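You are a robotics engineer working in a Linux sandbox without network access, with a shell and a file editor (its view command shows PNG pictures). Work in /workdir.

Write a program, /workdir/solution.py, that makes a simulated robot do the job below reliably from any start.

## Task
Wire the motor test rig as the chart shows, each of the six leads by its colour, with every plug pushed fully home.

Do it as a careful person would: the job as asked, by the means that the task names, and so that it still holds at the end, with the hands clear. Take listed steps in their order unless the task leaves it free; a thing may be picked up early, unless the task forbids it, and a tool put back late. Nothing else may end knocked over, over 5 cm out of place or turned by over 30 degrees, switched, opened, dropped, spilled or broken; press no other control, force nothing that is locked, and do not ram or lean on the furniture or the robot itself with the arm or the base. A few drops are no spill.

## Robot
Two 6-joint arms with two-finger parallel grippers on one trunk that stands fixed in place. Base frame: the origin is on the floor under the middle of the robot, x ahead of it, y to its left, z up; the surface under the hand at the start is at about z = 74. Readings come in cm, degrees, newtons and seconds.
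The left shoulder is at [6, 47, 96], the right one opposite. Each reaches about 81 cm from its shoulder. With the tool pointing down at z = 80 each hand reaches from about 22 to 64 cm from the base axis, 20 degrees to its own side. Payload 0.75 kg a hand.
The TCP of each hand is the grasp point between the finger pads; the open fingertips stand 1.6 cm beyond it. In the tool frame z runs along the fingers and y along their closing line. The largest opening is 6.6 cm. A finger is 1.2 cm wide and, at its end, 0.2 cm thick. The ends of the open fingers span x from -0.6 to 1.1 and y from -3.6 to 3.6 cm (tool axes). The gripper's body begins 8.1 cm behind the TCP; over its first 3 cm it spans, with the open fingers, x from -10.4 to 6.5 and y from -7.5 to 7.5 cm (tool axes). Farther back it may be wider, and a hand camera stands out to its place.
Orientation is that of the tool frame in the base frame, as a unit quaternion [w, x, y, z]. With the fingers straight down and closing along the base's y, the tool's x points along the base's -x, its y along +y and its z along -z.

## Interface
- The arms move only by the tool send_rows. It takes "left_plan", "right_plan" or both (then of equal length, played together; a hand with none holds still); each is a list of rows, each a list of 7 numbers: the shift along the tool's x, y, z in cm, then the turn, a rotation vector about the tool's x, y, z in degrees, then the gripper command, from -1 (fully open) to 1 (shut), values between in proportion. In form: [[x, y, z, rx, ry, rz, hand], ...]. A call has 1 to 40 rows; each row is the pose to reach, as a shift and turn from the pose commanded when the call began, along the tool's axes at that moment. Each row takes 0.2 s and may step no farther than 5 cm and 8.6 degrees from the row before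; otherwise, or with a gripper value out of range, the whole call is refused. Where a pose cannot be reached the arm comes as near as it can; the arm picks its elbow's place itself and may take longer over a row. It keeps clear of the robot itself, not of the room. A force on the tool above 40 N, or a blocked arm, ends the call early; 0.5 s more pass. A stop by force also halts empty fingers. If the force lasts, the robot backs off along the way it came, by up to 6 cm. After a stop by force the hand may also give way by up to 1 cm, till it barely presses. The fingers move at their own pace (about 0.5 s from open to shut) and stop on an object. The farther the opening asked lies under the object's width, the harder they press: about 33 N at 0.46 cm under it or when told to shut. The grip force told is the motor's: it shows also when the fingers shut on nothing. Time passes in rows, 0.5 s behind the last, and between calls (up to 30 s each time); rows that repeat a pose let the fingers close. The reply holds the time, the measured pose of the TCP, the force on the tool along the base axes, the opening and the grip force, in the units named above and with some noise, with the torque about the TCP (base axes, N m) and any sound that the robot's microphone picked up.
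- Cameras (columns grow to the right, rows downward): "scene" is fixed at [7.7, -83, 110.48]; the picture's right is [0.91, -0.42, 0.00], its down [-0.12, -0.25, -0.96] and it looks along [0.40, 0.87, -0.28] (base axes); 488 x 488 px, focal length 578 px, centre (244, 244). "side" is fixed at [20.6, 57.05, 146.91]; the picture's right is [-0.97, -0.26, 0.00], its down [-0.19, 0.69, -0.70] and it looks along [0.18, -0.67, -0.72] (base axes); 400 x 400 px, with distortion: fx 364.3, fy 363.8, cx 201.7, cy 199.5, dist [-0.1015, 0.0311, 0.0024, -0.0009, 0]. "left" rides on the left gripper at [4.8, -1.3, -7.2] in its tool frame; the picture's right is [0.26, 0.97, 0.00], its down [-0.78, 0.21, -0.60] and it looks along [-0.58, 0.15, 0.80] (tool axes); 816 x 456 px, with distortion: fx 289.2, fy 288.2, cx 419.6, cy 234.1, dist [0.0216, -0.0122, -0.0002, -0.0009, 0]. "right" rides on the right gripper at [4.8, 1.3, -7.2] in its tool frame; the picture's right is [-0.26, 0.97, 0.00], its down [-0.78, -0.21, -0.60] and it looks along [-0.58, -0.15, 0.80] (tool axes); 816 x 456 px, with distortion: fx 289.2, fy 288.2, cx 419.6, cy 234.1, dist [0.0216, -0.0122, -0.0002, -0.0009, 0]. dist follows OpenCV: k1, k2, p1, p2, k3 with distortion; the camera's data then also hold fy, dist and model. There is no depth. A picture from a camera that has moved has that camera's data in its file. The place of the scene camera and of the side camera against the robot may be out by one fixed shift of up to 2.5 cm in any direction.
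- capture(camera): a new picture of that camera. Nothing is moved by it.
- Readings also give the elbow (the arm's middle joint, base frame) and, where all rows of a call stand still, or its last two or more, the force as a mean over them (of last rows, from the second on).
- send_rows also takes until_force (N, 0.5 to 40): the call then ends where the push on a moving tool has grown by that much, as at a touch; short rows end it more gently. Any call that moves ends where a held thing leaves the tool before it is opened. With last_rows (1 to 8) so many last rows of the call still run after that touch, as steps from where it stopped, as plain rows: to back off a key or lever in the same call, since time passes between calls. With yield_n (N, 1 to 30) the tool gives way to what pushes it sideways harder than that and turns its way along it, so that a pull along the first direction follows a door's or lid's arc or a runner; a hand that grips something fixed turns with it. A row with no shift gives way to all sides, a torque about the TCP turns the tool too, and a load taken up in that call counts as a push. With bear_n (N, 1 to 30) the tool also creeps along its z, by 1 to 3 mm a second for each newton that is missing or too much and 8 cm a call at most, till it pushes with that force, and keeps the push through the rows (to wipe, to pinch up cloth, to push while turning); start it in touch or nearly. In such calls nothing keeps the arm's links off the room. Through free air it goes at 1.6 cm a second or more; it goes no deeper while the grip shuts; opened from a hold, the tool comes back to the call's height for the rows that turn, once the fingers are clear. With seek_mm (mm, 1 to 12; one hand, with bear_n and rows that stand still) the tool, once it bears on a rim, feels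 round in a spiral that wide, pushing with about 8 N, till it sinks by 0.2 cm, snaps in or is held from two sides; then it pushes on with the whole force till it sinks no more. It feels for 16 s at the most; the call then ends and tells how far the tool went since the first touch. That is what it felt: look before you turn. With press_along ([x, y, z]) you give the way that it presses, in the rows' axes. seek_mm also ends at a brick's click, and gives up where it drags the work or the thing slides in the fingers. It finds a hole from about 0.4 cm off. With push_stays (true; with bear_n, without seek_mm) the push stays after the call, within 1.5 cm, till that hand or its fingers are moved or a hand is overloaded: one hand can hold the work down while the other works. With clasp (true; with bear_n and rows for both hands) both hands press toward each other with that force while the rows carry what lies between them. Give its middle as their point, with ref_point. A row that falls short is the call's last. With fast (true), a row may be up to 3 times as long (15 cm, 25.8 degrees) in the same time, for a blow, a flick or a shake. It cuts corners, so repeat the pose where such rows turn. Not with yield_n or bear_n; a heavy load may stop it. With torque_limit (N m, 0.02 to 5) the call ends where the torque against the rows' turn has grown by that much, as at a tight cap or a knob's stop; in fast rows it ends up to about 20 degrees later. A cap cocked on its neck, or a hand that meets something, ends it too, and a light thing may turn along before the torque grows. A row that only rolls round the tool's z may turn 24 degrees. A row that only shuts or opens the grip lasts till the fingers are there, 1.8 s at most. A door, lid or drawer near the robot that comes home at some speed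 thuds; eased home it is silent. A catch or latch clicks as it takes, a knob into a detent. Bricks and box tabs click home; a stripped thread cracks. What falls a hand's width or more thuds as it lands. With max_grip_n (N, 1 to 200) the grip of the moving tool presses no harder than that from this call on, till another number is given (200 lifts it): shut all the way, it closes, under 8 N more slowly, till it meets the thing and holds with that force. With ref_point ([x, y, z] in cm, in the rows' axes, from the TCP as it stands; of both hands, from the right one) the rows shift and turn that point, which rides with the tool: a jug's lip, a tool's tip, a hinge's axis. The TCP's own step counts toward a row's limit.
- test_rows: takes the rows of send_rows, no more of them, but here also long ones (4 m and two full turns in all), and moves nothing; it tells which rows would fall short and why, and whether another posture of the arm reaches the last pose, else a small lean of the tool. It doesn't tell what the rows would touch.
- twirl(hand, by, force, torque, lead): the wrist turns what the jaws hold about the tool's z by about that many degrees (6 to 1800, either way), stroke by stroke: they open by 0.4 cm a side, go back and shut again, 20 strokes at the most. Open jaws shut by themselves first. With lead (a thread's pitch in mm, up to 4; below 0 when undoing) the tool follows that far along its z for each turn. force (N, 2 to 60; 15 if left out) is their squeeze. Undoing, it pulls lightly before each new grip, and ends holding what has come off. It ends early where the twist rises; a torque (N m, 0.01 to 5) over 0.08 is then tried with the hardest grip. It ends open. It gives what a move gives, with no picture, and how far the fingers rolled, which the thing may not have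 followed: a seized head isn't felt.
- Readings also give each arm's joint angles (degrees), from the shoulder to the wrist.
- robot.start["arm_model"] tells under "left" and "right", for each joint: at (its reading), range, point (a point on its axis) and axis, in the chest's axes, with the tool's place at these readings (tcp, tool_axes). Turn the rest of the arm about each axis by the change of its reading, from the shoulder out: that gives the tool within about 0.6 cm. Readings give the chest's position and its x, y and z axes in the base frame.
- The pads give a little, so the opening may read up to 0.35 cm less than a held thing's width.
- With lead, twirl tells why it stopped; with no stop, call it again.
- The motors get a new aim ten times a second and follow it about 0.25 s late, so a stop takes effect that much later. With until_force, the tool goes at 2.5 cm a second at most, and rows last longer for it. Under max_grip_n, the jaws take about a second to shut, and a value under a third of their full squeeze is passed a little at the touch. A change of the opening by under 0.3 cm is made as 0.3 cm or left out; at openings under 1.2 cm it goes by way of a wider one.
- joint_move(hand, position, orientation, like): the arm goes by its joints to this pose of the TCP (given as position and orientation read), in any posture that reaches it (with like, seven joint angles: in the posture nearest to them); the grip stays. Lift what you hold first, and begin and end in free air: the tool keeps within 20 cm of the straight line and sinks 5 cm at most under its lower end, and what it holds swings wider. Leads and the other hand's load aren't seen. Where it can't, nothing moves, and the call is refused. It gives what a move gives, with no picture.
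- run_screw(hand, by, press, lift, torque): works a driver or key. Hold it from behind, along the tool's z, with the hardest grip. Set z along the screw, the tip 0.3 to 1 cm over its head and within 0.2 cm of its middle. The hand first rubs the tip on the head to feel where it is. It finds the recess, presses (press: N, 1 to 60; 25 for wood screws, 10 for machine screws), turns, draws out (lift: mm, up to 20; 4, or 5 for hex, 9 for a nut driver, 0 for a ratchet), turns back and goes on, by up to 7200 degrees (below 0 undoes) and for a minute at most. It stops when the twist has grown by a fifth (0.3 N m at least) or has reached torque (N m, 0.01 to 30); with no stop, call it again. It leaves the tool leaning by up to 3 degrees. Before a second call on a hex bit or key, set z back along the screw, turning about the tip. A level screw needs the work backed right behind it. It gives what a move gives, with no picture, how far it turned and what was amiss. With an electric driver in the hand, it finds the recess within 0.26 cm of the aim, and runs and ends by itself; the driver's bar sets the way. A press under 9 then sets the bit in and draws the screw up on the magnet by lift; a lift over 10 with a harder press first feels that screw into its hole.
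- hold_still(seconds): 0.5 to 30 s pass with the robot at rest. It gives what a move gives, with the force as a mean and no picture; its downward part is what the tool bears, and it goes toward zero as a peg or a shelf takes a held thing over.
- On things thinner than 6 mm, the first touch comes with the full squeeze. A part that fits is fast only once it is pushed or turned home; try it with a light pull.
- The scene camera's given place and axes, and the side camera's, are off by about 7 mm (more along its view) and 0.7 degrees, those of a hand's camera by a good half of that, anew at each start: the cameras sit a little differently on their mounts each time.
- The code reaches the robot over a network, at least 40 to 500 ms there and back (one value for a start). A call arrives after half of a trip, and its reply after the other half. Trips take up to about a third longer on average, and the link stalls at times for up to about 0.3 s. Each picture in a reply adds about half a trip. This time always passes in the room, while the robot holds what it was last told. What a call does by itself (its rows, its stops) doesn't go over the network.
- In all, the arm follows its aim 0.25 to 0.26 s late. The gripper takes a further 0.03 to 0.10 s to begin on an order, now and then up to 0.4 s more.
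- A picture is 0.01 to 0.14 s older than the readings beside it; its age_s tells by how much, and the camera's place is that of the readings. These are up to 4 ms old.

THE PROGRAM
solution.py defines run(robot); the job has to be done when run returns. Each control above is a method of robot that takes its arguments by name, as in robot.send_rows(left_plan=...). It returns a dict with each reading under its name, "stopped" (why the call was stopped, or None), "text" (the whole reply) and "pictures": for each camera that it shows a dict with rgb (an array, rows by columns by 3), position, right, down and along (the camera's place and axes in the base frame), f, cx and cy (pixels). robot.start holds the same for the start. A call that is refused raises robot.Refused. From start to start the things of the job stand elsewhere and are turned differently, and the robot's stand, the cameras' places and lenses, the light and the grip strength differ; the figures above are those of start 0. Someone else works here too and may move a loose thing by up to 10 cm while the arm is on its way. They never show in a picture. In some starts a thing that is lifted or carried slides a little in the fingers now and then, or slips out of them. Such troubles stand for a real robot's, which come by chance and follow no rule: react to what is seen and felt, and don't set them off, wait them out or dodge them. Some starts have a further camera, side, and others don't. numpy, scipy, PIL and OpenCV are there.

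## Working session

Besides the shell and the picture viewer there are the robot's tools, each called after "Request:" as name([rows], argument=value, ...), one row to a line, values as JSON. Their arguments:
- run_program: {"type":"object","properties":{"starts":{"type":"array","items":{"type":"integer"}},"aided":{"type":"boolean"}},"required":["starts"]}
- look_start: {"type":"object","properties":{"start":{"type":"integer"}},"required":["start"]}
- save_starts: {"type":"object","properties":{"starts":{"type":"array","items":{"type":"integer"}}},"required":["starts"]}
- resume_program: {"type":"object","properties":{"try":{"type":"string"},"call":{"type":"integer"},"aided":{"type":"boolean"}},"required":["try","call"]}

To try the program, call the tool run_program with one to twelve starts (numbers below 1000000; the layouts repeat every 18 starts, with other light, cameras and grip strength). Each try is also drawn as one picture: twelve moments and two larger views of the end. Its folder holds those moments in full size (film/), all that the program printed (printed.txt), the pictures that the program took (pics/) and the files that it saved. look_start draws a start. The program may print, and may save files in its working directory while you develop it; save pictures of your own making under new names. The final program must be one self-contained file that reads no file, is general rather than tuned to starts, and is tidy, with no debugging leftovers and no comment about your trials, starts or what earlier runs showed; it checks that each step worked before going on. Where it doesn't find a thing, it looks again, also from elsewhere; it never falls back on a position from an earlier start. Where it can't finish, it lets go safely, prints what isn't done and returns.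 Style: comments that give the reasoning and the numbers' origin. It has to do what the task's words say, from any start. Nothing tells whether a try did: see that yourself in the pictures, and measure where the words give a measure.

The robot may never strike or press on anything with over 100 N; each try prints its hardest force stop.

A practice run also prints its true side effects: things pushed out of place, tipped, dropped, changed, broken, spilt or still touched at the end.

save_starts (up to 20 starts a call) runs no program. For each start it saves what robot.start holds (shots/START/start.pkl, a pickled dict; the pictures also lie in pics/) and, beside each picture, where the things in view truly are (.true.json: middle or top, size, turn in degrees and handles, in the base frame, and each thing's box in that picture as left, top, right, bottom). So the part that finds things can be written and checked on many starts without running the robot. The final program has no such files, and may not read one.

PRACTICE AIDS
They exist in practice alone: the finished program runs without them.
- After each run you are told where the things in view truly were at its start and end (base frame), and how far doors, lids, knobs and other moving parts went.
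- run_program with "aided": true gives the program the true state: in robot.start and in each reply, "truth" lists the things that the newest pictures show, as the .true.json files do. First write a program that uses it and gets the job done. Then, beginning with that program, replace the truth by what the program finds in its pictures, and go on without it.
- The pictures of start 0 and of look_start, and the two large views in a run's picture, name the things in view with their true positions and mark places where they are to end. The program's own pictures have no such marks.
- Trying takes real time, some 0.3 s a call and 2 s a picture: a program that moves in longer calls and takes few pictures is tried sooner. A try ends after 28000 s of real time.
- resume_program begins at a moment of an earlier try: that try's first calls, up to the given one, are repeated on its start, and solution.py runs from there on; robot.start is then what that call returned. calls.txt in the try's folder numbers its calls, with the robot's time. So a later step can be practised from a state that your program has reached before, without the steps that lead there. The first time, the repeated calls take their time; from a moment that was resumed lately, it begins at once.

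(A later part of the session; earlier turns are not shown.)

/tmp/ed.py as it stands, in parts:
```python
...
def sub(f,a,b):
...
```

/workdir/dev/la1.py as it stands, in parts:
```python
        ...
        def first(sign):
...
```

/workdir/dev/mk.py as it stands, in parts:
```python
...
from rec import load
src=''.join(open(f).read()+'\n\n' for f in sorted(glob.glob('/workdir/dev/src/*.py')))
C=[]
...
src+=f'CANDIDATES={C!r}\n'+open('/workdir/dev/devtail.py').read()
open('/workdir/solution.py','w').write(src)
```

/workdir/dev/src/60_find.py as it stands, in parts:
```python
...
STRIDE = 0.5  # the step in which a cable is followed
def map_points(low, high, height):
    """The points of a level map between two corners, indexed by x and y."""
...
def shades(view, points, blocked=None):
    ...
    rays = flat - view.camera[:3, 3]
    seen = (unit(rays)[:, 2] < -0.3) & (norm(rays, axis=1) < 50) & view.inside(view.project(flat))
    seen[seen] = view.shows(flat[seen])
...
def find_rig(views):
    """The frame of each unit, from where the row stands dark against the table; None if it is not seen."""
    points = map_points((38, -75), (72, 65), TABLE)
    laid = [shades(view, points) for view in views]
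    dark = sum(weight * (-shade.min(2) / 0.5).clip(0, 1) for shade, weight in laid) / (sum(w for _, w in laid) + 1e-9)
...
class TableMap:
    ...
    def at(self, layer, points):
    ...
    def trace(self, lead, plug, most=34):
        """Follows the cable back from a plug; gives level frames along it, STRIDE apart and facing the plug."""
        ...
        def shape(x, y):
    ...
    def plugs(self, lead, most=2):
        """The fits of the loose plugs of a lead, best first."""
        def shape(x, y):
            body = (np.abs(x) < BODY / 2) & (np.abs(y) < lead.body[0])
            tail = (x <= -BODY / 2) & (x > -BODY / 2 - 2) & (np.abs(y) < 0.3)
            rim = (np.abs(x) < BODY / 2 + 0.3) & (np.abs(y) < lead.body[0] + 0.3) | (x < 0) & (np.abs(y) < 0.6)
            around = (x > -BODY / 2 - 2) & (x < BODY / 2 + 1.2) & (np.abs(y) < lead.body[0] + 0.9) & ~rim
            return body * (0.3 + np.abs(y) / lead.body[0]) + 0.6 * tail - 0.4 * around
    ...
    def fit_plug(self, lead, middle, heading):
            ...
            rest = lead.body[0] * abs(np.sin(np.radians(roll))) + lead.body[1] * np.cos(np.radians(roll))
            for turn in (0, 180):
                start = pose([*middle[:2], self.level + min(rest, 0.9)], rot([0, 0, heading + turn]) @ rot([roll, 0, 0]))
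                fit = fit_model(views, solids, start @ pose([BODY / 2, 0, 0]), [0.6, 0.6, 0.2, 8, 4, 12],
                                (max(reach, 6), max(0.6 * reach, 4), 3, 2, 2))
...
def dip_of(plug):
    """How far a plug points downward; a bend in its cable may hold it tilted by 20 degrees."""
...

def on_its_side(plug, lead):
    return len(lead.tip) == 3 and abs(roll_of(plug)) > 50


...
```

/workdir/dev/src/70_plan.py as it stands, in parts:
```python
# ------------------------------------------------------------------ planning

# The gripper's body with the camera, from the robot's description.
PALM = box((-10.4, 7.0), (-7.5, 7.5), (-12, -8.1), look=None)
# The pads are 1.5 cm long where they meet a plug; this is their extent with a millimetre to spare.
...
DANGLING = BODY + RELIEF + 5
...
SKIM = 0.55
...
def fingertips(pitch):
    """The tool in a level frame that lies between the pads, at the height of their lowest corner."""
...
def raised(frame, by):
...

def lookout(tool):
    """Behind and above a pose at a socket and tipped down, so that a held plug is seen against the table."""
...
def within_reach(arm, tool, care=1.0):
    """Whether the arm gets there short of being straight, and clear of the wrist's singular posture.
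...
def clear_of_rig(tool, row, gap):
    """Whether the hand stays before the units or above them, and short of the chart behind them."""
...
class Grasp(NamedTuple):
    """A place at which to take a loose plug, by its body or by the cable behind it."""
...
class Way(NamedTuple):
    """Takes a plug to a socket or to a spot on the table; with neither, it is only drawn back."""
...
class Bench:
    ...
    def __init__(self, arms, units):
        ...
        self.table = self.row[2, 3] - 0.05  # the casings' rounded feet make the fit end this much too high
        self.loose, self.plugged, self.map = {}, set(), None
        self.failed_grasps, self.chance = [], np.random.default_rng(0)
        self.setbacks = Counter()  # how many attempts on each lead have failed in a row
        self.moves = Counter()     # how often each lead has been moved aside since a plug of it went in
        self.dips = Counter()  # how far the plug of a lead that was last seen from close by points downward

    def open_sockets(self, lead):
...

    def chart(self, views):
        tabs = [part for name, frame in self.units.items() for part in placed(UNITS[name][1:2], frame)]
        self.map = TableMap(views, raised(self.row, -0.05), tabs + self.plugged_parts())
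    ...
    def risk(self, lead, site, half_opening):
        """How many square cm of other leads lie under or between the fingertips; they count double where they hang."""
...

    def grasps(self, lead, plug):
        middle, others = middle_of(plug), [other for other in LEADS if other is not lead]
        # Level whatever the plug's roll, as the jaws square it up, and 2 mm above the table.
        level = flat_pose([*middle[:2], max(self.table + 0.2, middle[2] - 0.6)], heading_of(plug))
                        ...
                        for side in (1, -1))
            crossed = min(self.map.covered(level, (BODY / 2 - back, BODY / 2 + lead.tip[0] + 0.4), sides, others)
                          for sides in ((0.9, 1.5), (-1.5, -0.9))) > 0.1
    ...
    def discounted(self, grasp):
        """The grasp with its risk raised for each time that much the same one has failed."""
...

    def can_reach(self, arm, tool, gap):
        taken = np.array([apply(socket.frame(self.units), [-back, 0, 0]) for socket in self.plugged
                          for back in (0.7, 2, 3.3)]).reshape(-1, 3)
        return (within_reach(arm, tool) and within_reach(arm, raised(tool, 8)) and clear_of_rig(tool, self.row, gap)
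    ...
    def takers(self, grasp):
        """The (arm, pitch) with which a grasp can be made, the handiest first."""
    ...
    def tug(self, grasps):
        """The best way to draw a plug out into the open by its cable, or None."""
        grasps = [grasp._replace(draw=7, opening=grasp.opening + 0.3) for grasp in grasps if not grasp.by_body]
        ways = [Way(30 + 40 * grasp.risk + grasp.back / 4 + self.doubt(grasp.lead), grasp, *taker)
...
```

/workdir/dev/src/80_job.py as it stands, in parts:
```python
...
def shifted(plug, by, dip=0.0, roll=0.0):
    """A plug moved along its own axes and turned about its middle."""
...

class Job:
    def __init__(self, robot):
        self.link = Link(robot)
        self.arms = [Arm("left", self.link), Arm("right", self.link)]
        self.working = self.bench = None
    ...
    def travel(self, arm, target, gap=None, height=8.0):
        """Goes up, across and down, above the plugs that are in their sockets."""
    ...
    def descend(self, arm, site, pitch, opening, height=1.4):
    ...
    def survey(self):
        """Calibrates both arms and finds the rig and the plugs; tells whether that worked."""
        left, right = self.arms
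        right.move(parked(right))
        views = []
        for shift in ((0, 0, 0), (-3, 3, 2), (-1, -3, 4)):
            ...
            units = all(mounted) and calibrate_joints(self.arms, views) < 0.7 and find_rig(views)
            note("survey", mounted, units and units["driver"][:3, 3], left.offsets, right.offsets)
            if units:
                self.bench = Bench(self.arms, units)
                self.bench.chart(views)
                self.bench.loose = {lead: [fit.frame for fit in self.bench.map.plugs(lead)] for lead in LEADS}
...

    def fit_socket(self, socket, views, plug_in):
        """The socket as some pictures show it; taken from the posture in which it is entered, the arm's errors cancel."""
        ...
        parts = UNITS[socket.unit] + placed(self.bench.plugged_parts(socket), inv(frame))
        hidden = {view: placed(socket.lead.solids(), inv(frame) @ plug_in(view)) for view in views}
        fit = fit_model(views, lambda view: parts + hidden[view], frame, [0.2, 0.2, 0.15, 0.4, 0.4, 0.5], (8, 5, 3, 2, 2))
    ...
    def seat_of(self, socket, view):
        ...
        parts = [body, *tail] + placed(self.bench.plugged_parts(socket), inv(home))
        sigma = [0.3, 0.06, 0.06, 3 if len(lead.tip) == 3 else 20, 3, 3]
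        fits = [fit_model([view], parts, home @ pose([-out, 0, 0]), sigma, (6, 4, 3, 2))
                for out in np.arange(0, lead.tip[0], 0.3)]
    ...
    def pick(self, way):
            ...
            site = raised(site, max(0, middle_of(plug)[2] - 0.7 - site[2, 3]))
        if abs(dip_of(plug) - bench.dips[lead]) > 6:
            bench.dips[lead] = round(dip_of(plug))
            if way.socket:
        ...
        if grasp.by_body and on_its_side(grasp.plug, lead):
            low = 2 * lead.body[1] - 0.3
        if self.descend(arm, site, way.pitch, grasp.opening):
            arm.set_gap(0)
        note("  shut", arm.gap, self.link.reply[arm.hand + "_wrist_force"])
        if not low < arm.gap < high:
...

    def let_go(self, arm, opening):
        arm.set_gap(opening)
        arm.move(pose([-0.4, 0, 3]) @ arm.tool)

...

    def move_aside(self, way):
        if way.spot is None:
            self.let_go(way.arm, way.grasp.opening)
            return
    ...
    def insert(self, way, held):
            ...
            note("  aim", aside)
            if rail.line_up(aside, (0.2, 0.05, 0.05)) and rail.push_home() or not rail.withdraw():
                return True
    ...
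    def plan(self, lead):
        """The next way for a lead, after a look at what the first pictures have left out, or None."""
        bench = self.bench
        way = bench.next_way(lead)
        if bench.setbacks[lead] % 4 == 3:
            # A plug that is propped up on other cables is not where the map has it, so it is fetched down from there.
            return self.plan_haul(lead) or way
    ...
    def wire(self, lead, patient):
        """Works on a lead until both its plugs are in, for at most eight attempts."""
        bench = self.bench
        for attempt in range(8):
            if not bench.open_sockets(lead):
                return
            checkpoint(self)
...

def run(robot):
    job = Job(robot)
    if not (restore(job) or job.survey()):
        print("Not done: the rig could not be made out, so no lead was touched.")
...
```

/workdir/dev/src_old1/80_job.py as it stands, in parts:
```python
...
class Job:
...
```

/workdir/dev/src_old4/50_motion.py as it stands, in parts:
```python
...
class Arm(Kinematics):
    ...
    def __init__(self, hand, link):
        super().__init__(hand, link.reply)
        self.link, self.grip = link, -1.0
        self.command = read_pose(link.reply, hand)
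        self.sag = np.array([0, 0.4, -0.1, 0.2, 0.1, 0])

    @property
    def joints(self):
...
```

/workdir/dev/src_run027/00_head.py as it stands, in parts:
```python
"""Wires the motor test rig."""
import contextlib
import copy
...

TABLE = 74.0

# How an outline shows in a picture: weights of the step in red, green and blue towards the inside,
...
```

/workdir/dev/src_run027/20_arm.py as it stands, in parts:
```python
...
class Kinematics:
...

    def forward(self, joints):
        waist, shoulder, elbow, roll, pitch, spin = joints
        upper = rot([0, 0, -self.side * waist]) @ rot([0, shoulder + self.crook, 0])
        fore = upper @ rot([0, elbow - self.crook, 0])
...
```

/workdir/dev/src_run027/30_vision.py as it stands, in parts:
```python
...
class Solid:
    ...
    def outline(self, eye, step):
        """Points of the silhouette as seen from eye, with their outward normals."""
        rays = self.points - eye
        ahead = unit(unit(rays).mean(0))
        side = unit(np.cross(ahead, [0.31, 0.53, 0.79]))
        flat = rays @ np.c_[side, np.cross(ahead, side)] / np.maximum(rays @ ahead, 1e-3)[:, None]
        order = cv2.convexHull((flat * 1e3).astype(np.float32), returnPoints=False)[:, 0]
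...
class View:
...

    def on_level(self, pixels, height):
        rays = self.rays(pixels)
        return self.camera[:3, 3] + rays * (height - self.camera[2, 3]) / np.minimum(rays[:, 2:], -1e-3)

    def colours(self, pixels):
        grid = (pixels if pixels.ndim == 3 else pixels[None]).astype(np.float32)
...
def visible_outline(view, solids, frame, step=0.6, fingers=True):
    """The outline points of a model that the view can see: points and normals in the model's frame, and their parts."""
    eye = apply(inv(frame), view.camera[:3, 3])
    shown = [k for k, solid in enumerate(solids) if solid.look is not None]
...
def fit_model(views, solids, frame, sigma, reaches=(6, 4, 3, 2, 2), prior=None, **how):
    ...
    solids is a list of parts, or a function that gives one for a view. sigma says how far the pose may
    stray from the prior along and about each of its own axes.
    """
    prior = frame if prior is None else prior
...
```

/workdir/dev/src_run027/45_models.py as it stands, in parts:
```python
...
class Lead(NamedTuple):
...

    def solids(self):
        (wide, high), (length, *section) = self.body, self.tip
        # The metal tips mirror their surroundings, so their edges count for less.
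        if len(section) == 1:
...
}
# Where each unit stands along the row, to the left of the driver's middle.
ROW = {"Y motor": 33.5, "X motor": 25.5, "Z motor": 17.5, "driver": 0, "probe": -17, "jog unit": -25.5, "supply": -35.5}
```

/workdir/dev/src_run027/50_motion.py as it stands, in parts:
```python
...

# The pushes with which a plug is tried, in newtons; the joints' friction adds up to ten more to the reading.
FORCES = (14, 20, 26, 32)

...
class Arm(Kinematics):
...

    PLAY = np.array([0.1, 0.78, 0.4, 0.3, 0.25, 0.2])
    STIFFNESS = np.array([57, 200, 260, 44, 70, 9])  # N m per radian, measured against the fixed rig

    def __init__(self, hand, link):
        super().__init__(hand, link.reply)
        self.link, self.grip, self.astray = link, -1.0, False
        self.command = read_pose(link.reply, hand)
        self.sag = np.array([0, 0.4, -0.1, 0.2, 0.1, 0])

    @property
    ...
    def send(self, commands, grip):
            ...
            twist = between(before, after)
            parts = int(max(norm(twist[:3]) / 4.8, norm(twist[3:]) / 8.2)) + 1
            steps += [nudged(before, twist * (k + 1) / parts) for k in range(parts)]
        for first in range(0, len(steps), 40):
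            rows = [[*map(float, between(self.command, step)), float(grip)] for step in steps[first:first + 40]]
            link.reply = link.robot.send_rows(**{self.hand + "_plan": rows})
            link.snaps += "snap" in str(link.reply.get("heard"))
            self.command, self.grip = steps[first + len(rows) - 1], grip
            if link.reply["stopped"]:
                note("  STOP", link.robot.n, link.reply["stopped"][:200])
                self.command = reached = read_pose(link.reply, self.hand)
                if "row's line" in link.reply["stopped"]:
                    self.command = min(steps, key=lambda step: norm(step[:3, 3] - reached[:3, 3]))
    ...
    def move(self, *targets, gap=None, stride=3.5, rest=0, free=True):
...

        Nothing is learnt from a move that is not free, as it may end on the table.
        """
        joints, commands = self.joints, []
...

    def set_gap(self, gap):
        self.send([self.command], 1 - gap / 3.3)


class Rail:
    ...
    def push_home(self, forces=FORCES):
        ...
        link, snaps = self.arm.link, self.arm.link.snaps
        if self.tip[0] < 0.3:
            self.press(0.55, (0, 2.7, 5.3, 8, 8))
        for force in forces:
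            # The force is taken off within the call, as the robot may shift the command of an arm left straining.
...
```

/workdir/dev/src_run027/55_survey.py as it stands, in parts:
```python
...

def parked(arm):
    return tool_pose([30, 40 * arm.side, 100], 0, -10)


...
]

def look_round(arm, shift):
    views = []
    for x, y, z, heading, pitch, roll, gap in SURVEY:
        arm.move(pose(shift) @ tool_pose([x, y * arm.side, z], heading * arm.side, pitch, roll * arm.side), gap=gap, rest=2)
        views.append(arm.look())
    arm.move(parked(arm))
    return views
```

View /workdir/v/a.png

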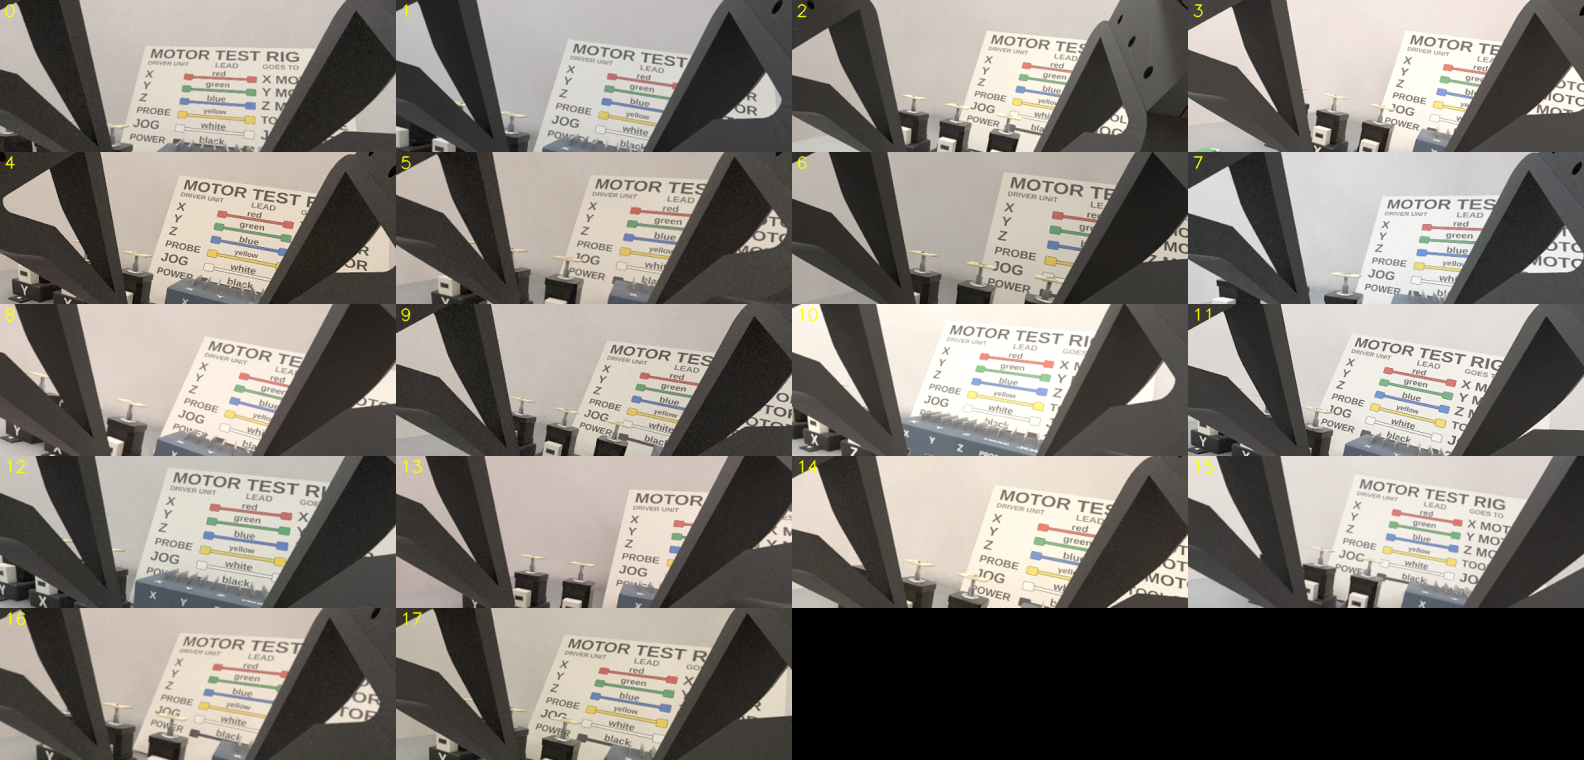

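```bash
cd /workdir/dev; cat /tmp/ed.py; cp -r src src_run028; cat > /tmp/e1.py <<'E'
import sys; sys.path.insert(0,'/tmp')
from ed import sub
sub('80_job.py','''            low = 2 * lead.body[1] - 0.3
''','''            low = 2 * lead.body[1] - 0.3
        if grasp.by_body and way.socket is None and abs(roll_of(plug) - roll_of(site)) > 15:
            high = 2 * norm(lead.body)  # held across its corners, it can at least be moved aside
''')
sub('50_motion.py','''            link.reply = link.robot.send_rows(**{self.hand + "_plan": rows})
''','''            try:
                link.reply = link.robot.send_rows(**{self.hand + "_plan": rows})
            except link.robot.Refused:
                return False
''')
E
cd src; python /tmp/e1.py; cd ..
cat > mkclean.py <<'E'
"""builds the final solution.py from the parts, without the development hooks"""
import glob, re, sys, ast
parts = []
for f in sorted(glob.glob('/workdir/dev/src/*.py')):
    lines = [l for l in open(f).read().rstrip('\n').split('\n')
             if not re.match(r'\s*(note\(|if self\.astray: note\(|checkpoint\(self\))', l)]
    parts.append('\n'.join(lines))
src = '\n\n\n'.join(parts).replace('not (restore(job) or job.survey())', 'not job.survey()') + '\n'
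ast.parse(src)
assert not re.search(r'\b(note|checkpoint|restore|open)\(|robot\.n\b|truth', src)
out = sys.argv[1] if len(sys.argv) > 1 else '/workdir/solution.py'
open(out, 'w').write(src)
print(len(src.split('\n')), 'lines;', 'long:', [(k + 1, len(l)) for k, l in enumerate(src.split('\n')) if len(l) > 120])
# names that are assigned or defined and never read
tree = ast.parse(src)
loads = {n.id for n in ast.walk(tree) if isinstance(n, ast.Name) and isinstance(n.ctx, ast.Load)} | {n.attr for n in ast.walk(tree) if isinstance(n, ast.Attribute) and isinstance(n.ctx, ast.Load)}
for n in ast.walk(tree):
    if isinstance(n, (ast.FunctionDef, ast.ClassDef)) and n.name not in loads and not n.name.startswith('__'): print('unused def', n.name)
    if isinstance(n, ast.Attribute) and isinstance(n.ctx, ast.Store) and n.attr not in loads: print('unused attr', n.attr)
    if isinstance(n, ast.alias) and (n.asname or n.name) not in loads: print('unused import', n.name)
    if isinstance(n, ast.FunctionDef):
        st = {m.id for m in ast.walk(n) if isinstance(m, ast.Name) and isinstance(m.ctx, ast.Store)} | {a.arg for a in n.args.args}
        ld = {m.id for m in ast.walk(n) if isinstance(m, ast.Name) and isinstance(m.ctx, ast.Load)}
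        if st - ld - {'_'}: print('unused in', n.name, st - ld - {'_'})
for n in tree.body:
    if isinstance(n, ast.Assign):
        for m in ast.walk(n.targets[0]):
            if isinstance(m, ast.Name) and m.id not in loads: print('unused const', m.id)
E
python mkclean.py /tmp/clean0.py; python -m pyflakes /tmp/clean0.py 2>&1 | head -3; awk 'length>120{print NR": "$0}' /tmp/clean0.py
```

```text
import re
def sub(f,a,b):
    p='/workdir/dev/src/'+f; s=open(p).read()
    assert s.count(a)==1,(f,s.count(a),a[:60])
    open(p,'w').write(s.replace(a,b))
1724 lines; long: [(499, 123), (510, 121), (633, 123), (740, 124), (926, 121), (1129, 124), (1143, 123), (1192, 125), (1211, 128), (1239, 126), (1265, 129), (1272, 124), (1370, 123), (1373, 129), (1430, 125), (1437, 122), (1441, 122), (1481, 126), (1538, 127), (1545, 125), (1566, 121), (1569, 128)]
unused def run
unused def on_level
unused in descend {'self'}
unused in survey {'left'}
unused in close_look {'self'}
unused in in_hand {'self'}
unused in let_go {'self'}
python3.13: No module named pyflakes
499:     return box((x, x), (y - size[0], y + size[0]), (SOCKET_HEIGHT - size[1], SOCKET_HEIGHT + size[1]), look=look, weight=3)
510:     "jog unit": casing(8.0, 3.49, 6.93, 0.24) + [mouth(0, 0.7, 0.32), rod(2, [(6.93, 2.72), (7.66, 2.72)], (4.05, 0, 0)),
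633:         levers = np.array([apply(self.forward(joints + step), point) - here for step in 0.1 * np.eye(6)]) / np.radians(0.1)
740:         arm.move(pose(shift) @ tool_pose([x, y * arm.side, z], heading * arm.side, pitch, roll * arm.side), gap=gap, rest=2)
926:                 start = pose([*middle[:2], self.level + min(rest, 0.9)], rot([0, 0, heading + turn]) @ rot([roll, 0, 0]))
1129:         places += [(BODY + RELIEF / 2 + k * STRIDE, 0, raised(frame, self.table - frame[2, 3]), 0.4 if k < 2 else 0.2, 0.45)
1143:                 grasps.append(grasps[0]._replace(site=raised(site, SKIM - 0.2), risk=0.15 * risk + 2 * on_top, skims=True))
1192:         grasps = [grasp for grasp in grasps if grasp.by_body and not grasp.skims and not on_its_side(grasp.plug, grasp.lead)]
1211:                 if abs(skew) / 5 < best and any(self.can_reach(arm, site @ fingertips(pitch), 3.3) for _, arm, pitch in givers):
1239:         ways = (Way(8 + 5 * self.moves[socket.lead] + cost / 5 + grasp.cost, grasp, arm, pitch, spot=spot) for grasp in grasps
1265:             grasp = self.discounted(Grasp(lead, site, DANGLING, skew, site, 1.6, self.risk(lead, site, 0.8), min(8, norm(back))))
1272:         """The loose plugs of a lead with their sockets: the left one goes left, so that the cable does not cross itself."""
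1370:         """A picture from above a place on the table or, where the arms are too short for that, from straight behind it."""
1373:         options = [(back + 4 * (arm is not self.working), arm, tool_pose([x - back, y, self.bench.table + 13], 0, 3 * back - 12))
1430:             starts = [shifted(prior, [x, 0, z], dip) for x in (-0.6, 0, 0.6) for z in (-0.5, 0, 0.3) for dip in (-20, 0, 20)]
1437:         """The socket as some pictures show it; taken from the posture in which it is entered, the arm's errors cancel."""
1441:         fit = fit_model(views, lambda view: parts + hidden[view], frame, [0.2, 0.2, 0.15, 0.4, 0.4, 0.5], (8, 5, 3, 2, 2))
1481:         if not self.travel(arm, raised(grasp.site, 3.5) @ fingertips(way.pitch), grasp.opening + 0.6 if grasp.by_body else 4):
1538:         bench, way = self.bench, np.sign(roll_of(plug)) * (1 if abs(roll_of(plug)) < 75 else self.bench.chance.choice([1, -1]))
1545:                 if self.travel(arm, raised(start, 3) @ fingertips(pitch), gap=0) and self.descend(arm, start, pitch, 0, 0.8):
1566:         if not (within_reach(arm, end, care=0.5) and clear_of_rig(end, self.bench.row, 2) and arm.move(rail.tool(-0.9))):
1569:         fit = fit_model([view.from_tool() for view in views], lead.solids(), rail.held, [0.1, 0.05, 0.1, 1, 3, 1], (4, 3, 2, 2))
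```

```bash
cd /workdir/dev; cat > /tmp/e2.py <<'E'
import sys; sys.path.insert(0,'/tmp')
from ed import sub
f='00_head.py'
sub(f,'"""Wires the motor test rig."""\n','''"""Wires the motor test rig: each of the six leads goes from the driver unit to the unit that the chart names.

A socket catches a plug's tip from only about a millimetre off, while the arms' readings are out by several
millimetres and degrees. So everything is measured with the hand cameras, from close by:

1. Both hands look round. The fingers' edges tell where each camera sits on its hand, and spots seen from
   several poses tell the offsets of the joints. The same pictures show the row of units and the leads.
2. Lead by lead, a loose plug is found by its colour and measured by fitting its shape to the pictures' edges.
   If it lies clear and within reach it is taken by its body; if not, it is first moved to a better place.
3. Before the socket, the held plug and the socket are measured in the same pictures, so that the arm's
   errors cancel. The plug is lined up and pushed ever harder until it is heard to snap in.
4. All twelve sockets are then looked at. A plug that stands out is pushed home and a missing one is fetched,
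   until a look at all of them finds nothing to do.
"""
''')
sub(f,'TABLE = 74.0\n','TABLE = 74.0  # the stated height; the exact one comes from the fit of the rig\n')

f='20_arm.py'
sub(f,'''    def forward(self, joints):
''','''    def forward(self, joints):
        """The tool's pose at some joint angles."""
''')
f='30_vision.py'
sub(f,'''    def on_level(self, pixels, height):
        rays = self.rays(pixels)
        return self.camera[:3, 3] + rays * (height - self.camera[2, 3]) / np.minimum(rays[:, 2:], -1e-3)

''','')
sub(f,'''        """Points of the silhouette as seen from eye, with their outward normals."""
        rays = self.points - eye
        ahead = unit(unit(rays).mean(0))
        side = unit(np.cross(ahead, [0.31, 0.53, 0.79]))
''','''        """Points of the silhouette as seen from eye, step degrees apart, with their outward normals."""
        rays = self.points - eye
        ahead = unit(unit(rays).mean(0))
        side = unit(np.cross(ahead, [0.31, 0.53, 0.79]))  # any direction across the line of sight will do
''')
sub(f,'''    """The outline points of a model that the view can see: points and normals in the model's frame, and their parts."""
''','''    """The outline points that a view can see, in the model's frame, with their normals and their parts.

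    0.6 degrees are three pixels, the stretch of an edge that edge_offsets averages over.
    """
''')
sub(f,'''    stray from the prior along and about each of its own axes.
''','''    stray from the prior along and about each of its own axes. Each round searches for edges over one of
    the reaches, in pixels, so the first has to cover the error of the starting pose.
''')

f='45_models.py'
sub(f,'''    return box((x, x), (y - size[0], y + size[0]), (SOCKET_HEIGHT - size[1], SOCKET_HEIGHT + size[1]), look=look, weight=3)
''','''    wide, high = size
    return box((x, x), (y - wide, y + wide), (SOCKET_HEIGHT - high, SOCKET_HEIGHT + high), look=look, weight=3)
''')
sub(f,'''    "jog unit": casing(8.0, 3.49, 6.93, 0.24) + [mouth(0, 0.7, 0.32), rod(2, [(6.93, 2.72), (7.66, 2.72)], (4.05, 0, 0)),
                                                 rod(2, [(7.66, 2.11), (8.68, 2.11)], (4.05, 0, 0))],
''','''    "jog unit": casing(8.0, 3.49, 6.93, 0.24) + [mouth(0, 0.7, 0.32)]
    + [rod(2, [(6.93, 2.72), (7.66, 2.72)], (4.05, 0, 0)), rod(2, [(7.66, 2.11), (8.68, 2.11)], (4.05, 0, 0))],
''')
sub(f,'''# Where each unit stands along the row, to the left of the driver's middle.
''','''# The units are screwed down in one row. This is how far to the left of the driver's middle each one stands;
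# the motors are told apart by the letters on them.
''')
sub(f,'''    def solids(self):
        (wide''','''    def solids(self):
        """A plug's body, tip and strain relief, and the first centimetre of its cable."""
        (wide''')

f='50_motion.py'
sub(f,'''# The pushes with which a plug is tried, in newtons; the joints' friction adds up to ten more to the reading.
''','''# The pushes with which a plug is tried, in newtons. The joints' friction adds up to ten more to the reading,
# and the robot stops a call at 40.
''')
sub(f,'''    PLAY = np.array([0.1, 0.78, 0.4, 0.3, 0.25, 0.2])
''','''    PLAY = np.array([0.1, 0.78, 0.4, 0.3, 0.25, 0.2])  # half the lag between going to and fro in free air
''')
sub(f,'''        self.link, self.grip, self.astray = link, -1.0, False
        self.command = read_pose(link.reply, hand)
        self.sag = np.array([0, 0.4, -0.1, 0.2, 0.1, 0])
''','''        self.link, self.grip = link, -1.0
        self.command = read_pose(link.reply, hand)
        self.sag = np.array([0, 0.4, -0.1, 0.2, 0.1, 0])
        self.astray = False  # whether the last free move ended farther off than play and sag explain
''')
sub(f,'''            parts = int(max(norm(twist[:3]) / 4.8, norm(twist[3:]) / 8.2)) + 1
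''','''            parts = int(max(norm(twist[:3]) / 4.8, norm(twist[3:]) / 8.2)) + 1  # the limits are 5 cm and 8.6 degrees
''')
sub(f,'''                self.command = reached = read_pose(link.reply, self.hand)
''','''                # After a stop the command is where the arm stands, unless it merely fell short of a row.
                self.command = reached = read_pose(link.reply, self.hand)
''')
sub(f,'''        Nothing is learnt from a move that is not free, as it may end on the table.
''','''        gap is the opening on the way, stride the length of a row and rest the number of rows to wait at the
        end. Nothing is learnt from a move that is not free, as it may end on the table.
''')
sub(f,'''        levers = np.array([apply(self.forward(joints + step), point) - here for step in 0.1 * np.eye(6)]) / np.radians(0.1)
        return np.degrees(levers @ force / 100 / self.STIFFNESS)
''','''        shifts = np.array([apply(self.forward(joints + step), point) - here for step in 0.1 * np.eye(6)])
        levers = shifts / np.radians(0.1) / 100  # in metres
        return np.degrees(levers @ force / self.STIFFNESS)
''')
sub(f,'''    def set_gap(self, gap):
''','''    def set_gap(self, gap):
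        """The gripper's command runs from -1 at an opening of 6.6 cm to 1 at none."""
''')
sub(f,'''        if self.tip[0] < 0.3:
            self.press(0.55''','''        if self.tip[0] < 0.3:
            # A light push first lets the chamfer guide the tip in.
            self.press(0.55''')

f='55_survey.py'
sub(f,'''def parked(arm):
''','''def parked(arm):
    """High up and to the side, clear of the leads and of the other arm."""
''')
sub(f,'''def look_round(arm, shift):
    views = []
    for x, y, z, heading, pitch, roll, gap in SURVEY:
        arm.move(pose(shift) @ tool_pose([x, y * arm.side, z], heading * arm.side, pitch, roll * arm.side), gap=gap, rest=2)
''','''def look_round(arm, shift):
    """Pictures from the survey's poses, all shifted by so much; each is taken at rest, as pictures lag the readings."""
    views, side = [], arm.side
    for x, y, z, heading, pitch, roll, gap in SURVEY:
        arm.move(pose(shift) @ tool_pose([x, y * side, z], heading * side, pitch, roll * side), gap=gap, rest=2)
''')

f='60_find.py'
sub(f,'''    seen = (unit(rays)[:, 2] < -0.3)''','''    # Seen from farther than 50 cm or at under 17 degrees, a cable is no more than two pixels wide.
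    seen = (unit(rays)[:, 2] < -0.3)''')
sub(f,'''    points = map_points((38, -75), (72, 65), TABLE)
''','''    points = map_points((38, -75), (72, 65), TABLE)  # beyond the leads, as far as the arms reach
''')
sub(f,'''        """The fits of the loose plugs of a lead, best first."""
''','''        """The fits of the loose plugs of a lead, best first.

        The map tells where the colour has a plug's shape. A place counts if half of a plug's outline is
        then found in the pictures, and it is beyond doubt from about two thirds.
        """
''')
sub(f,'''            for turn in (0, 180):
                start = pose([*middle[:2], self.level + min(rest, 0.9)], rot([0, 0, heading + turn]) @ rot([roll, 0, 0]))
''','''            place = [*middle[:2], self.level + min(rest, 0.9)]
            for turn in (0, 180):
                start = pose(place, rot([0, 0, heading + turn]) @ rot([roll, 0, 0]))
''')
sub(f,'''def on_its_side(plug, lead):
''','''def on_its_side(plug, lead):
    """Whether an oblong plug is rolled so far that it would tip on to its narrow side."""
''')

f='70_plan.py'
sub(f,'''# ------------------------------------------------------------------ planning
''','''# ------------------------------------------------------------------ planning
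# Ways are compared by a cost whose weights only rank the choices: a cable across the fingertips makes about 30,
# an extra move of a plug 8, and five degrees away from the handiest posture 1.
''')
sub(f,'''def lookout(tool):''','''def lookout(tool):''')
sub(f,'''        self.loose, self.plugged, self.map = {}, set(), None
        self.failed_grasps, self.chance = [], np.random.default_rng(0)
        self.setbacks = Counter()  # how many attempts on each lead have failed in a row
        self.moves = Counter()     # how often each lead has been moved aside since a plug of it went in
        self.dips = Counter()  # how far the plug of a lead that was last seen from close by points downward
''','''        self.loose, self.plugged, self.map = {}, set(), None
        self.failed_grasps, self.chance = [], np.random.default_rng(0)
        self.setbacks = Counter()  # how many attempts on each lead have failed in a row
        self.moves = Counter()     # how often each lead has been moved aside since a plug of it went in
        self.dips = Counter()      # how far the plug of a lead that was last seen from close by points downward
''')
sub(f,'''    def chart(self, views):
''','''    def map_table(self, views):
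        """Makes the map anew, leaving out what the units' tabs and the plugs in their sockets hide."""
''')
sub(f,'''    def grasps(self, lead, plug):
''','''    def grasps(self, lead, plug):
        """The places at which a plug could be taken: round its body, and all along the cable behind it."""
''')
sub(f,'''        places += [(BODY + RELIEF / 2 + k * STRIDE, 0, raised(frame, self.table - frame[2, 3]), 0.4 if k < 2 else 0.2, 0.45)
                   for k, frame in enumerate(self.map.trace(lead, plug)) if k]
''','''        cable = [raised(frame, self.table - frame[2, 3]) for frame in self.map.trace(lead, plug)]
        places += [(BODY + RELIEF / 2 + k * STRIDE, 0, site, 0.4 if k < 2 else 0.2, 0.45)
                   for k, site in enumerate(cable) if k]
''')
sub(f,'''            crossed = min(''','''            # Another lead on both sides means that it runs across; lifting the plug there would lift that too.
            crossed = min(''')
sub(f,'''                grasps.append(grasps[0]._replace(site=raised(site, SKIM - 0.2), risk=0.15 * risk + 2 * on_top, skims=True))
''','''                high_site = raised(site, SKIM - 0.2)
                grasps.append(grasps[0]._replace(site=high_site, risk=0.15 * risk + 2 * on_top, skims=True))
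''')
sub(f,'''    def can_reach(self, arm, tool, gap):
''','''    def can_reach(self, arm, tool, gap):
        """Whether the hand gets to a pose from 8 cm above, clear of the units and of the plugs in them."""
''')
sub(f,'''        grasps = [grasp for grasp in grasps if grasp.by_body and not grasp.skims and not on_its_side(grasp.plug, grasp.lead)]
''','''        grasps = [grasp for grasp in grasps
                  if grasp.by_body and not grasp.skims and not on_its_side(grasp.plug, grasp.lead)]
''')
sub(f,'''                if abs(skew) / 5 < best and any(self.can_reach(arm, site @ fingertips(pitch), 3.3) for _, arm, pitch in givers):
''','''                reached = (self.can_reach(arm, site @ fingertips(pitch), 3.3) for _, arm, pitch in givers)
                if abs(skew) / 5 < best and any(reached):
''')
sub(f,'''        ways = (Way(8 + 5 * self.moves[socket.lead] + cost / 5 + grasp.cost, grasp, arm, pitch, spot=spot) for grasp in grasps
                for (cost, spot), (arm, pitch) in itertools.product(spots, self.takers(grasp))
''','''        ways = (Way(8 + 5 * self.moves[socket.lead] + cost / 5 + grasp.cost, grasp, arm, pitch, spot=spot)
                for grasp in grasps for (cost, spot), (arm, pitch) in itertools.product(spots, self.takers(grasp))
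''')
sub(f,'''        """The best way to draw a plug out into the open by its cable, or None."""
''','''        """The best way to draw a plug out into the open by its cable, by 7 cm or twice its length, or None."""
''')
sub(f,'''            grasp = self.discounted(Grasp(lead, site, DANGLING, skew, site, 1.6, self.risk(lead, site, 0.8), min(8, norm(back))))
''','''            grasp = Grasp(lead, site, DANGLING, skew, site, 1.6, self.risk(lead, site, 0.8), min(8, norm(back)))
            grasp = self.discounted(grasp)
            # Within 12 cm of its socket, a pull on the cable would go straight to the plug.
''')
sub(f,'''        """The loose plugs of a lead with their sockets: the left one goes left, so that the cable does not cross itself."""
''','''        """A lead's loose plugs with their sockets: the left one goes left, so the cable does not cross itself."""
''')

f='80_job.py'
s=open('/workdir/dev/src/'+f).read().replace('bench.chart(','bench.map_table(');open('/workdir/dev/src/'+f,'w').write(s)
sub(f,'''class Job:
''','''class Job:
    """Carries out what the bench plans, and checks each step before the next."""

''')
sub(f,'''        left, right = self.arms
        right.move(parked(right))
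''','''        right = self.arms[1]
        right.move(parked(right))  # out of the way of the left hand, which looks first
''')
sub(f,'left.offsets, right.offsets)','self.arms[0].offsets, right.offsets)')
sub(f,'''        """A picture from above a place on the table or, where the arms are too short for that, from straight behind it."""
''','''        """A picture from above a place on the table or, where the arms are too short for that, from behind it."""
''')
sub(f,'''        options = [(back + 4 * (arm is not self.working), arm, tool_pose([x - back, y, self.bench.table + 13], 0, 3 * back - 12))
                   for arm in self.arms for back in range(14)]
''','''        # From 13 cm up, each centimetre back takes three degrees of pitch to keep the place in the middle.
        targets = [tool_pose([x - back, y, self.bench.table + 13], 0, 3 * back - 12) for back in range(14)]
        options = [(back + 4 * (arm is not self.working), arm, target)
                   for arm in self.arms for back, target in enumerate(targets)]
''')
sub(f,'''            starts = [shifted(prior, [x, 0, z], dip) for x in (-0.6, 0, 0.6) for z in (-0.5, 0, 0.3) for dip in (-20, 0, 20)]
''','''            starts = [shifted(prior, [x, 0, z], dip)
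                      for x in (-0.6, 0, 0.6) for z in (-0.5, 0, 0.3) for dip in (-20, 0, 20)]
''')
sub(f,'''        """The socket as some pictures show it; taken from the posture in which it is entered, the arm's errors cancel."""
''','''        """The socket as some pictures show it, in each of which its own plug lies at plug_in(view).

        Taken from the posture in which the socket is entered, the arm's errors cancel.
        """
''')
sub(f,'''        fit = fit_model(views, lambda view: parts + hidden[view], frame, [0.2, 0.2, 0.15, 0.4, 0.4, 0.5], (8, 5, 3, 2, 2))
''','''        sigma = [0.2, 0.2, 0.15, 0.4, 0.4, 0.5]  # what the calibration leaves of the arm's errors
        fit = fit_model(views, lambda view: parts + hidden[view], frame, sigma, (8, 5, 3, 2, 2))
''')
s=open('/workdir/dev/src/'+f).read()
s=s.replace('def fit_socket(self, socket, views, plug_in)','def fit_socket(self, socket, views, plug_at)').replace('lies at plug_in(view)','lies at plug_at(view)').replace('@ plug_in(view))','@ plug_at(view))')
open('/workdir/dev/src/'+f,'w').write(s)
sub(f,'''        sigma = [0.3, 0.06, 0.06, 3 if len(lead.tip) == 3 else 20, 3, 3]
''','''        # In its socket a plug can only slide along it, and turn if its tip is round.
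        sigma = [0.3, 0.06, 0.06, 3 if len(lead.tip) == 3 else 20, 3, 3]
''')
sub(f,'''        if not self.travel(arm, raised(grasp.site, 3.5) @ fingertips(way.pitch), grasp.opening + 0.6 if grasp.by_body else 4):
''','''        # The fingers hover 3.5 cm up, open far enough for the camera to see the plug between them.
        hover_gap = grasp.opening + 0.6 if grasp.by_body else 4
        if not self.travel(arm, raised(grasp.site, 3.5) @ fingertips(way.pitch), hover_gap):
''')
sub(f,'''        if abs(dip_of(plug) - bench.dips[lead]) > 6:
''','''        # The jaws square up a plug's heading but not its tilt, so a tilted one needs another pitch of the hand.
        if abs(dip_of(plug) - bench.dips[lead]) > 6:
''')
sub(f,'''    def let_go(self, arm, opening):
''','''    def let_go(self, arm, opening):
        """Opens no wider than needed, so as to spare the neighbours, and goes up and a little away from the rig."""
''')
sub(f,'''    def move_aside(self, way):
''','''    def move_aside(self, way):
        """Lays the held plug on its spot, or lets go of one that was only to be drawn back."""
''')
sub(f,'''        bench, way = self.bench, np.sign(roll_of(plug)) * (1 if abs(roll_of(plug)) < 75 else self.bench.chance.choice([1, -1]))
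''','''        bench = self.bench
        # Back the way it came; nearly upright, that cannot be told.
        way = np.sign(roll_of(plug)) * (1 if abs(roll_of(plug)) < 75 else bench.chance.choice([1, -1]))
''')
sub(f,'''                if self.travel(arm, raised(start, 3) @ fingertips(pitch), gap=0) and self.descend(arm, start, pitch, 0, 0.8):
''','''                above = self.travel(arm, raised(start, 3) @ fingertips(pitch), gap=0)
                if above and self.descend(arm, start, pitch, 0, 0.8):
''')
sub(f,'''        if not (within_reach(arm, end, care=0.5) and clear_of_rig(end, self.bench.row, 2) and arm.move(rail.tool(-0.9))):
''','''        feasible = within_reach(arm, end, care=0.5) and clear_of_rig(end, self.bench.row, 2)
        if not (feasible and arm.move(rail.tool(-0.9))):
''')
sub(f,'''        fit = fit_model([view.from_tool() for view in views], lead.solids(), rail.held, [0.1, 0.05, 0.1, 1, 3, 1], (4, 3, 2, 2))
''','''        in_tool = [view.from_tool() for view in views]
        fit = fit_model(in_tool, lead.solids(), rail.held, [0.1, 0.05, 0.1, 1, 3, 1], (4, 3, 2, 2))
''')
sub(f,'''            if rail.line_up(aside''','''            # A plug that was not heard to snap in is tried with a light pull.
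            if rail.line_up(aside''')
sub(f,'''        """Works on a lead until both its plugs are in, for at most eight attempts."""
''','''        """Works on a lead until both its plugs are in, for at most eight attempts.

        While patient, it leaves a lead for later whose plugs are hidden or stand on their sides.
        """
''')
sub(f,'''def run(robot):
''','''def run(robot):
    """Every attempt ends with the hand open and empty, so the arms can be parked however it has gone."""
''')
E
python /tmp/e2.py; python mkclean.py /tmp/clean1.py
cat > astdiff.py <<'E'
import ast,sys,difflib
def items(p):
    t=ast.parse(open(p).read())
    for n in ast.walk(t):
        if isinstance(n,(ast.Module,ast.FunctionDef,ast.ClassDef)) and n.body and isinstance(n.body[0],ast.Expr) and isinstance(getattr(n.body[0],'value',None),ast.Constant): n.body=n.body[1:]
    return ast.unparse(t).split('\n')
for l in difflib.unified_diff(items(sys.argv[1]),items(sys.argv[2]),lineterm='',n=0):
    if not l.startswith('@@'): print(l[0],l[1:].strip()[:230])
E
python astdiff.py /tmp/clean0.py /tmp/clean1.py
```

```text
1794 lines; long: []
unused def run
unused in descend {'self'}
unused in close_look {'self'}
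unused in in_hand {'self'}
unused in let_go {'self'}
- --
+ ++
- 
- def on_level(self, pixels, height):
- rays = self.rays(pixels)
- return self.camera[:3, 3] + rays * (height - self.camera[2, 3]) / np.minimum(rays[:, 2:], -0.001)
- return box((x, x), (y - size[0], y + size[0]), (SOCKET_HEIGHT - size[1], SOCKET_HEIGHT + size[1]), look=look, weight=3)
+ wide, high = size
+ return box((x, x), (y - wide, y + wide), (SOCKET_HEIGHT - high, SOCKET_HEIGHT + high), look=look, weight=3)
- UNITS = {'Y motor': MOTOR, 'X motor': MOTOR, 'Z motor': MOTOR, 'driver': casing(8.9, 11.42, 7.3, 0.15) + [mouth(y, 0.7, 0.34) for y in (9.0, 5.4, 1.8)] + [mouth(-1.8, 0.25), mouth(-5.4, 0.7, 0.32), mouth(-9.0, 0.354)], 'probe': ca
+ UNITS = {'Y motor': MOTOR, 'X motor': MOTOR, 'Z motor': MOTOR, 'driver': casing(8.9, 11.42, 7.3, 0.15) + [mouth(y, 0.7, 0.34) for y in (9.0, 5.4, 1.8)] + [mouth(-1.8, 0.25), mouth(-5.4, 0.7, 0.32), mouth(-9.0, 0.354)], 'probe': ca
- self.link, self.grip, self.astray = (link, -1.0, False)
+ self.link, self.grip = (link, -1.0)
+ self.astray = False
- levers = np.array([apply(self.forward(joints + step), point) - here for step in 0.1 * np.eye(6)]) / np.radians(0.1)
- return np.degrees(levers @ force / 100 / self.STIFFNESS)
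+ shifts = np.array([apply(self.forward(joints + step), point) - here for step in 0.1 * np.eye(6)])
+ levers = shifts / np.radians(0.1) / 100
+ return np.degrees(levers @ force / self.STIFFNESS)
- views = []
+ views, side = ([], arm.side)
- arm.move(pose(shift) @ tool_pose([x, y * arm.side, z], heading * arm.side, pitch, roll * arm.side), gap=gap, rest=2)
+ arm.move(pose(shift) @ tool_pose([x, y * side, z], heading * side, pitch, roll * side), gap=gap, rest=2)
+ place = [*middle[:2], self.level + min(rest, 0.9)]
- start = pose([*middle[:2], self.level + min(rest, 0.9)], rot([0, 0, heading + turn]) @ rot([roll, 0, 0]))
+ start = pose(place, rot([0, 0, heading + turn]) @ rot([roll, 0, 0]))
- def chart(self, views):
+ def map_table(self, views):
- places += [(BODY + RELIEF / 2 + k * STRIDE, 0, raised(frame, self.table - frame[2, 3]), 0.4 if k < 2 else 0.2, 0.45) for k, frame in enumerate(self.map.trace(lead, plug)) if k]
+ cable = [raised(frame, self.table - frame[2, 3]) for frame in self.map.trace(lead, plug)]
+ places += [(BODY + RELIEF / 2 + k * STRIDE, 0, site, 0.4 if k < 2 else 0.2, 0.45) for k, site in enumerate(cable) if k]
- grasps.append(grasps[0]._replace(site=raised(site, SKIM - 0.2), risk=0.15 * risk + 2 * on_top, skims=True))
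+ high_site = raised(site, SKIM - 0.2)
+ grasps.append(grasps[0]._replace(site=high_site, risk=0.15 * risk + 2 * on_top, skims=True))
- if abs(skew) / 5 < best and any((self.can_reach(arm, site @ fingertips(pitch), 3.3) for _, arm, pitch in givers)):
+ reached = (self.can_reach(arm, site @ fingertips(pitch), 3.3) for _, arm, pitch in givers)
+ if abs(skew) / 5 < best and any(reached):
- grasp = self.discounted(Grasp(lead, site, DANGLING, skew, site, 1.6, self.risk(lead, site, 0.8), min(8, norm(back))))
+ grasp = Grasp(lead, site, DANGLING, skew, site, 1.6, self.risk(lead, site, 0.8), min(8, norm(back)))
+ grasp = self.discounted(grasp)
- left, right = self.arms
+ right = self.arms[1]
- self.bench.chart(views)
+ self.bench.map_table(views)
- options = [(back + 4 * (arm is not self.working), arm, tool_pose([x - back, y, self.bench.table + 13], 0, 3 * back - 12)) for arm in self.arms for back in range(14)]
+ targets = [tool_pose([x - back, y, self.bench.table + 13], 0, 3 * back - 12) for back in range(14)]
+ options = [(back + 4 * (arm is not self.working), arm, target) for arm in self.arms for back, target in enumerate(targets)]
- bench.chart(list(views)[-4:])
+ bench.map_table(list(views)[-4:])
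- bench.chart(list(dict.fromkeys((min(views, key=lambda view: off_aim(view, plug)) for plug in found))))
+ bench.map_table(list(dict.fromkeys((min(views, key=lambda view: off_aim(view, plug)) for plug in found))))
- def fit_socket(self, socket, views, plug_in):
+ def fit_socket(self, socket, views, plug_at):
- hidden = {view: placed(socket.lead.solids(), inv(frame) @ plug_in(view)) for view in views}
- fit = fit_model(views, lambda view: parts + hidden[view], frame, [0.2, 0.2, 0.15, 0.4, 0.4, 0.5], (8, 5, 3, 2, 2))
+ hidden = {view: placed(socket.lead.solids(), inv(frame) @ plug_at(view)) for view in views}
+ sigma = [0.2, 0.2, 0.15, 0.4, 0.4, 0.5]
+ fit = fit_model(views, lambda view: parts + hidden[view], frame, sigma, (8, 5, 3, 2, 2))
- if not self.travel(arm, raised(grasp.site, 3.5) @ fingertips(way.pitch), grasp.opening + 0.6 if grasp.by_body else 4):
+ hover_gap = grasp.opening + 0.6 if grasp.by_body else 4
+ if not self.travel(arm, raised(grasp.site, 3.5) @ fingertips(way.pitch), hover_gap):
- bench, way = (self.bench, np.sign(roll_of(plug)) * (1 if abs(roll_of(plug)) < 75 else self.bench.chance.choice([1, -1])))
+ bench = self.bench
+ way = np.sign(roll_of(plug)) * (1 if abs(roll_of(plug)) < 75 else bench.chance.choice([1, -1]))
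- if self.travel(arm, raised(start, 3) @ fingertips(pitch), gap=0) and self.descend(arm, start, pitch, 0, 0.8):
+ above = self.travel(arm, raised(start, 3) @ fingertips(pitch), gap=0)
+ if above and self.descend(arm, start, pitch, 0, 0.8):
- if not (within_reach(arm, end, care=0.5) and clear_of_rig(end, self.bench.row, 2) and arm.move(rail.tool(-0.9))):
+ feasible = within_reach(arm, end, care=0.5) and clear_of_rig(end, self.bench.row, 2)
+ if not (feasible and arm.move(rail.tool(-0.9))):
- fit = fit_model([view.from_tool() for view in views], lead.solids(), rail.held, [0.1, 0.05, 0.1, 1, 3, 1], (4, 3, 2, 2))
+ in_tool = [view.from_tool() for view in views]
+ fit = fit_model(in_tool, lead.solids(), rail.held, [0.1, 0.05, 0.1, 1, 3, 1], (4, 3, 2, 2))
- bench.chart(bench.map.views + [self.look_down(place) for place in places])
+ bench.map_table(bench.map.views + [self.look_down(place) for place in places])
- bench.chart(bench.map.views + [self.look_down(place) for place in places])
+ bench.map_table(bench.map.views + [self.look_down(place) for place in places])
- bench.chart([self.look_down(way.grasp.site[:3, 3])])
+ bench.map_table([self.look_down(way.grasp.site[:3, 3])])
```

```bash
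cd /workdir/dev; cat > /tmp/e3.py <<'E'
import sys; sys.path.insert(0,'/tmp')
from ed import sub
sub('60_find.py','# Seen from farther than 50 cm or at under 17 degrees, a cable is no more than two pixels wide.','# Beyond 50 cm a cable is only two pixels wide, and seen at under 17 degrees its height shifts it by a centimetre.')
sub('70_plan.py','by its cable, by 7 cm or twice its length, or None.','by its cable, or None; 7 cm are twice its length.')
E
python /tmp/e3.py; python mkclean.py; cp -r src src_run029; cp ../solution.py clean029.py; cd /tmp; python -c "
import importlib.util as u; s=u.spec_from_file_location('s','/workdir/solution.py'); m=u.module_from_spec(s); s.loader.exec_module(m); print([l.name for l in m.ORDER])"; grep -n -i -E "trial|start[0-9 ]|earlier|debug|todo|print\(" /workdir/solution.py | grep -v "start =" | head -30
```

```text
1794 lines; long: []
unused def run
unused in descend {'self'}
unused in close_look {'self'}
unused in in_hand {'self'}
unused in let_go {'self'}
['yellow', 'blue', 'red', 'white', 'black', 'green']
96:    tool at the pose mount. Both start from the given values and are calibrated from pictures.
384:                      prior=np.eye(4), fingers=False, step=1.0) for start in starts]
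959:                fit = fit_model(views, solids, start @ pose([BODY / 2, 0, 0]), [0.6, 0.6, 0.2, 8, 4, 12],
1466:                     for start in starts]
1481:            fits = [fit_model(views, lead.solids(), start, [0.3, 0.05, 0.3, 1, 10, 1], reaches) for start in starts]
1582:        if self.travel(arm, start @ hand, height=max(7, way.grasp.back + 1)) and arm.gap > EMPTY:
1788:        print("Not done: the rig could not be made out, so no lead was touched.")
1793:        print(f"Not done: the {socket.lead.name} lead is not fully home in the {socket.unit}.")
```

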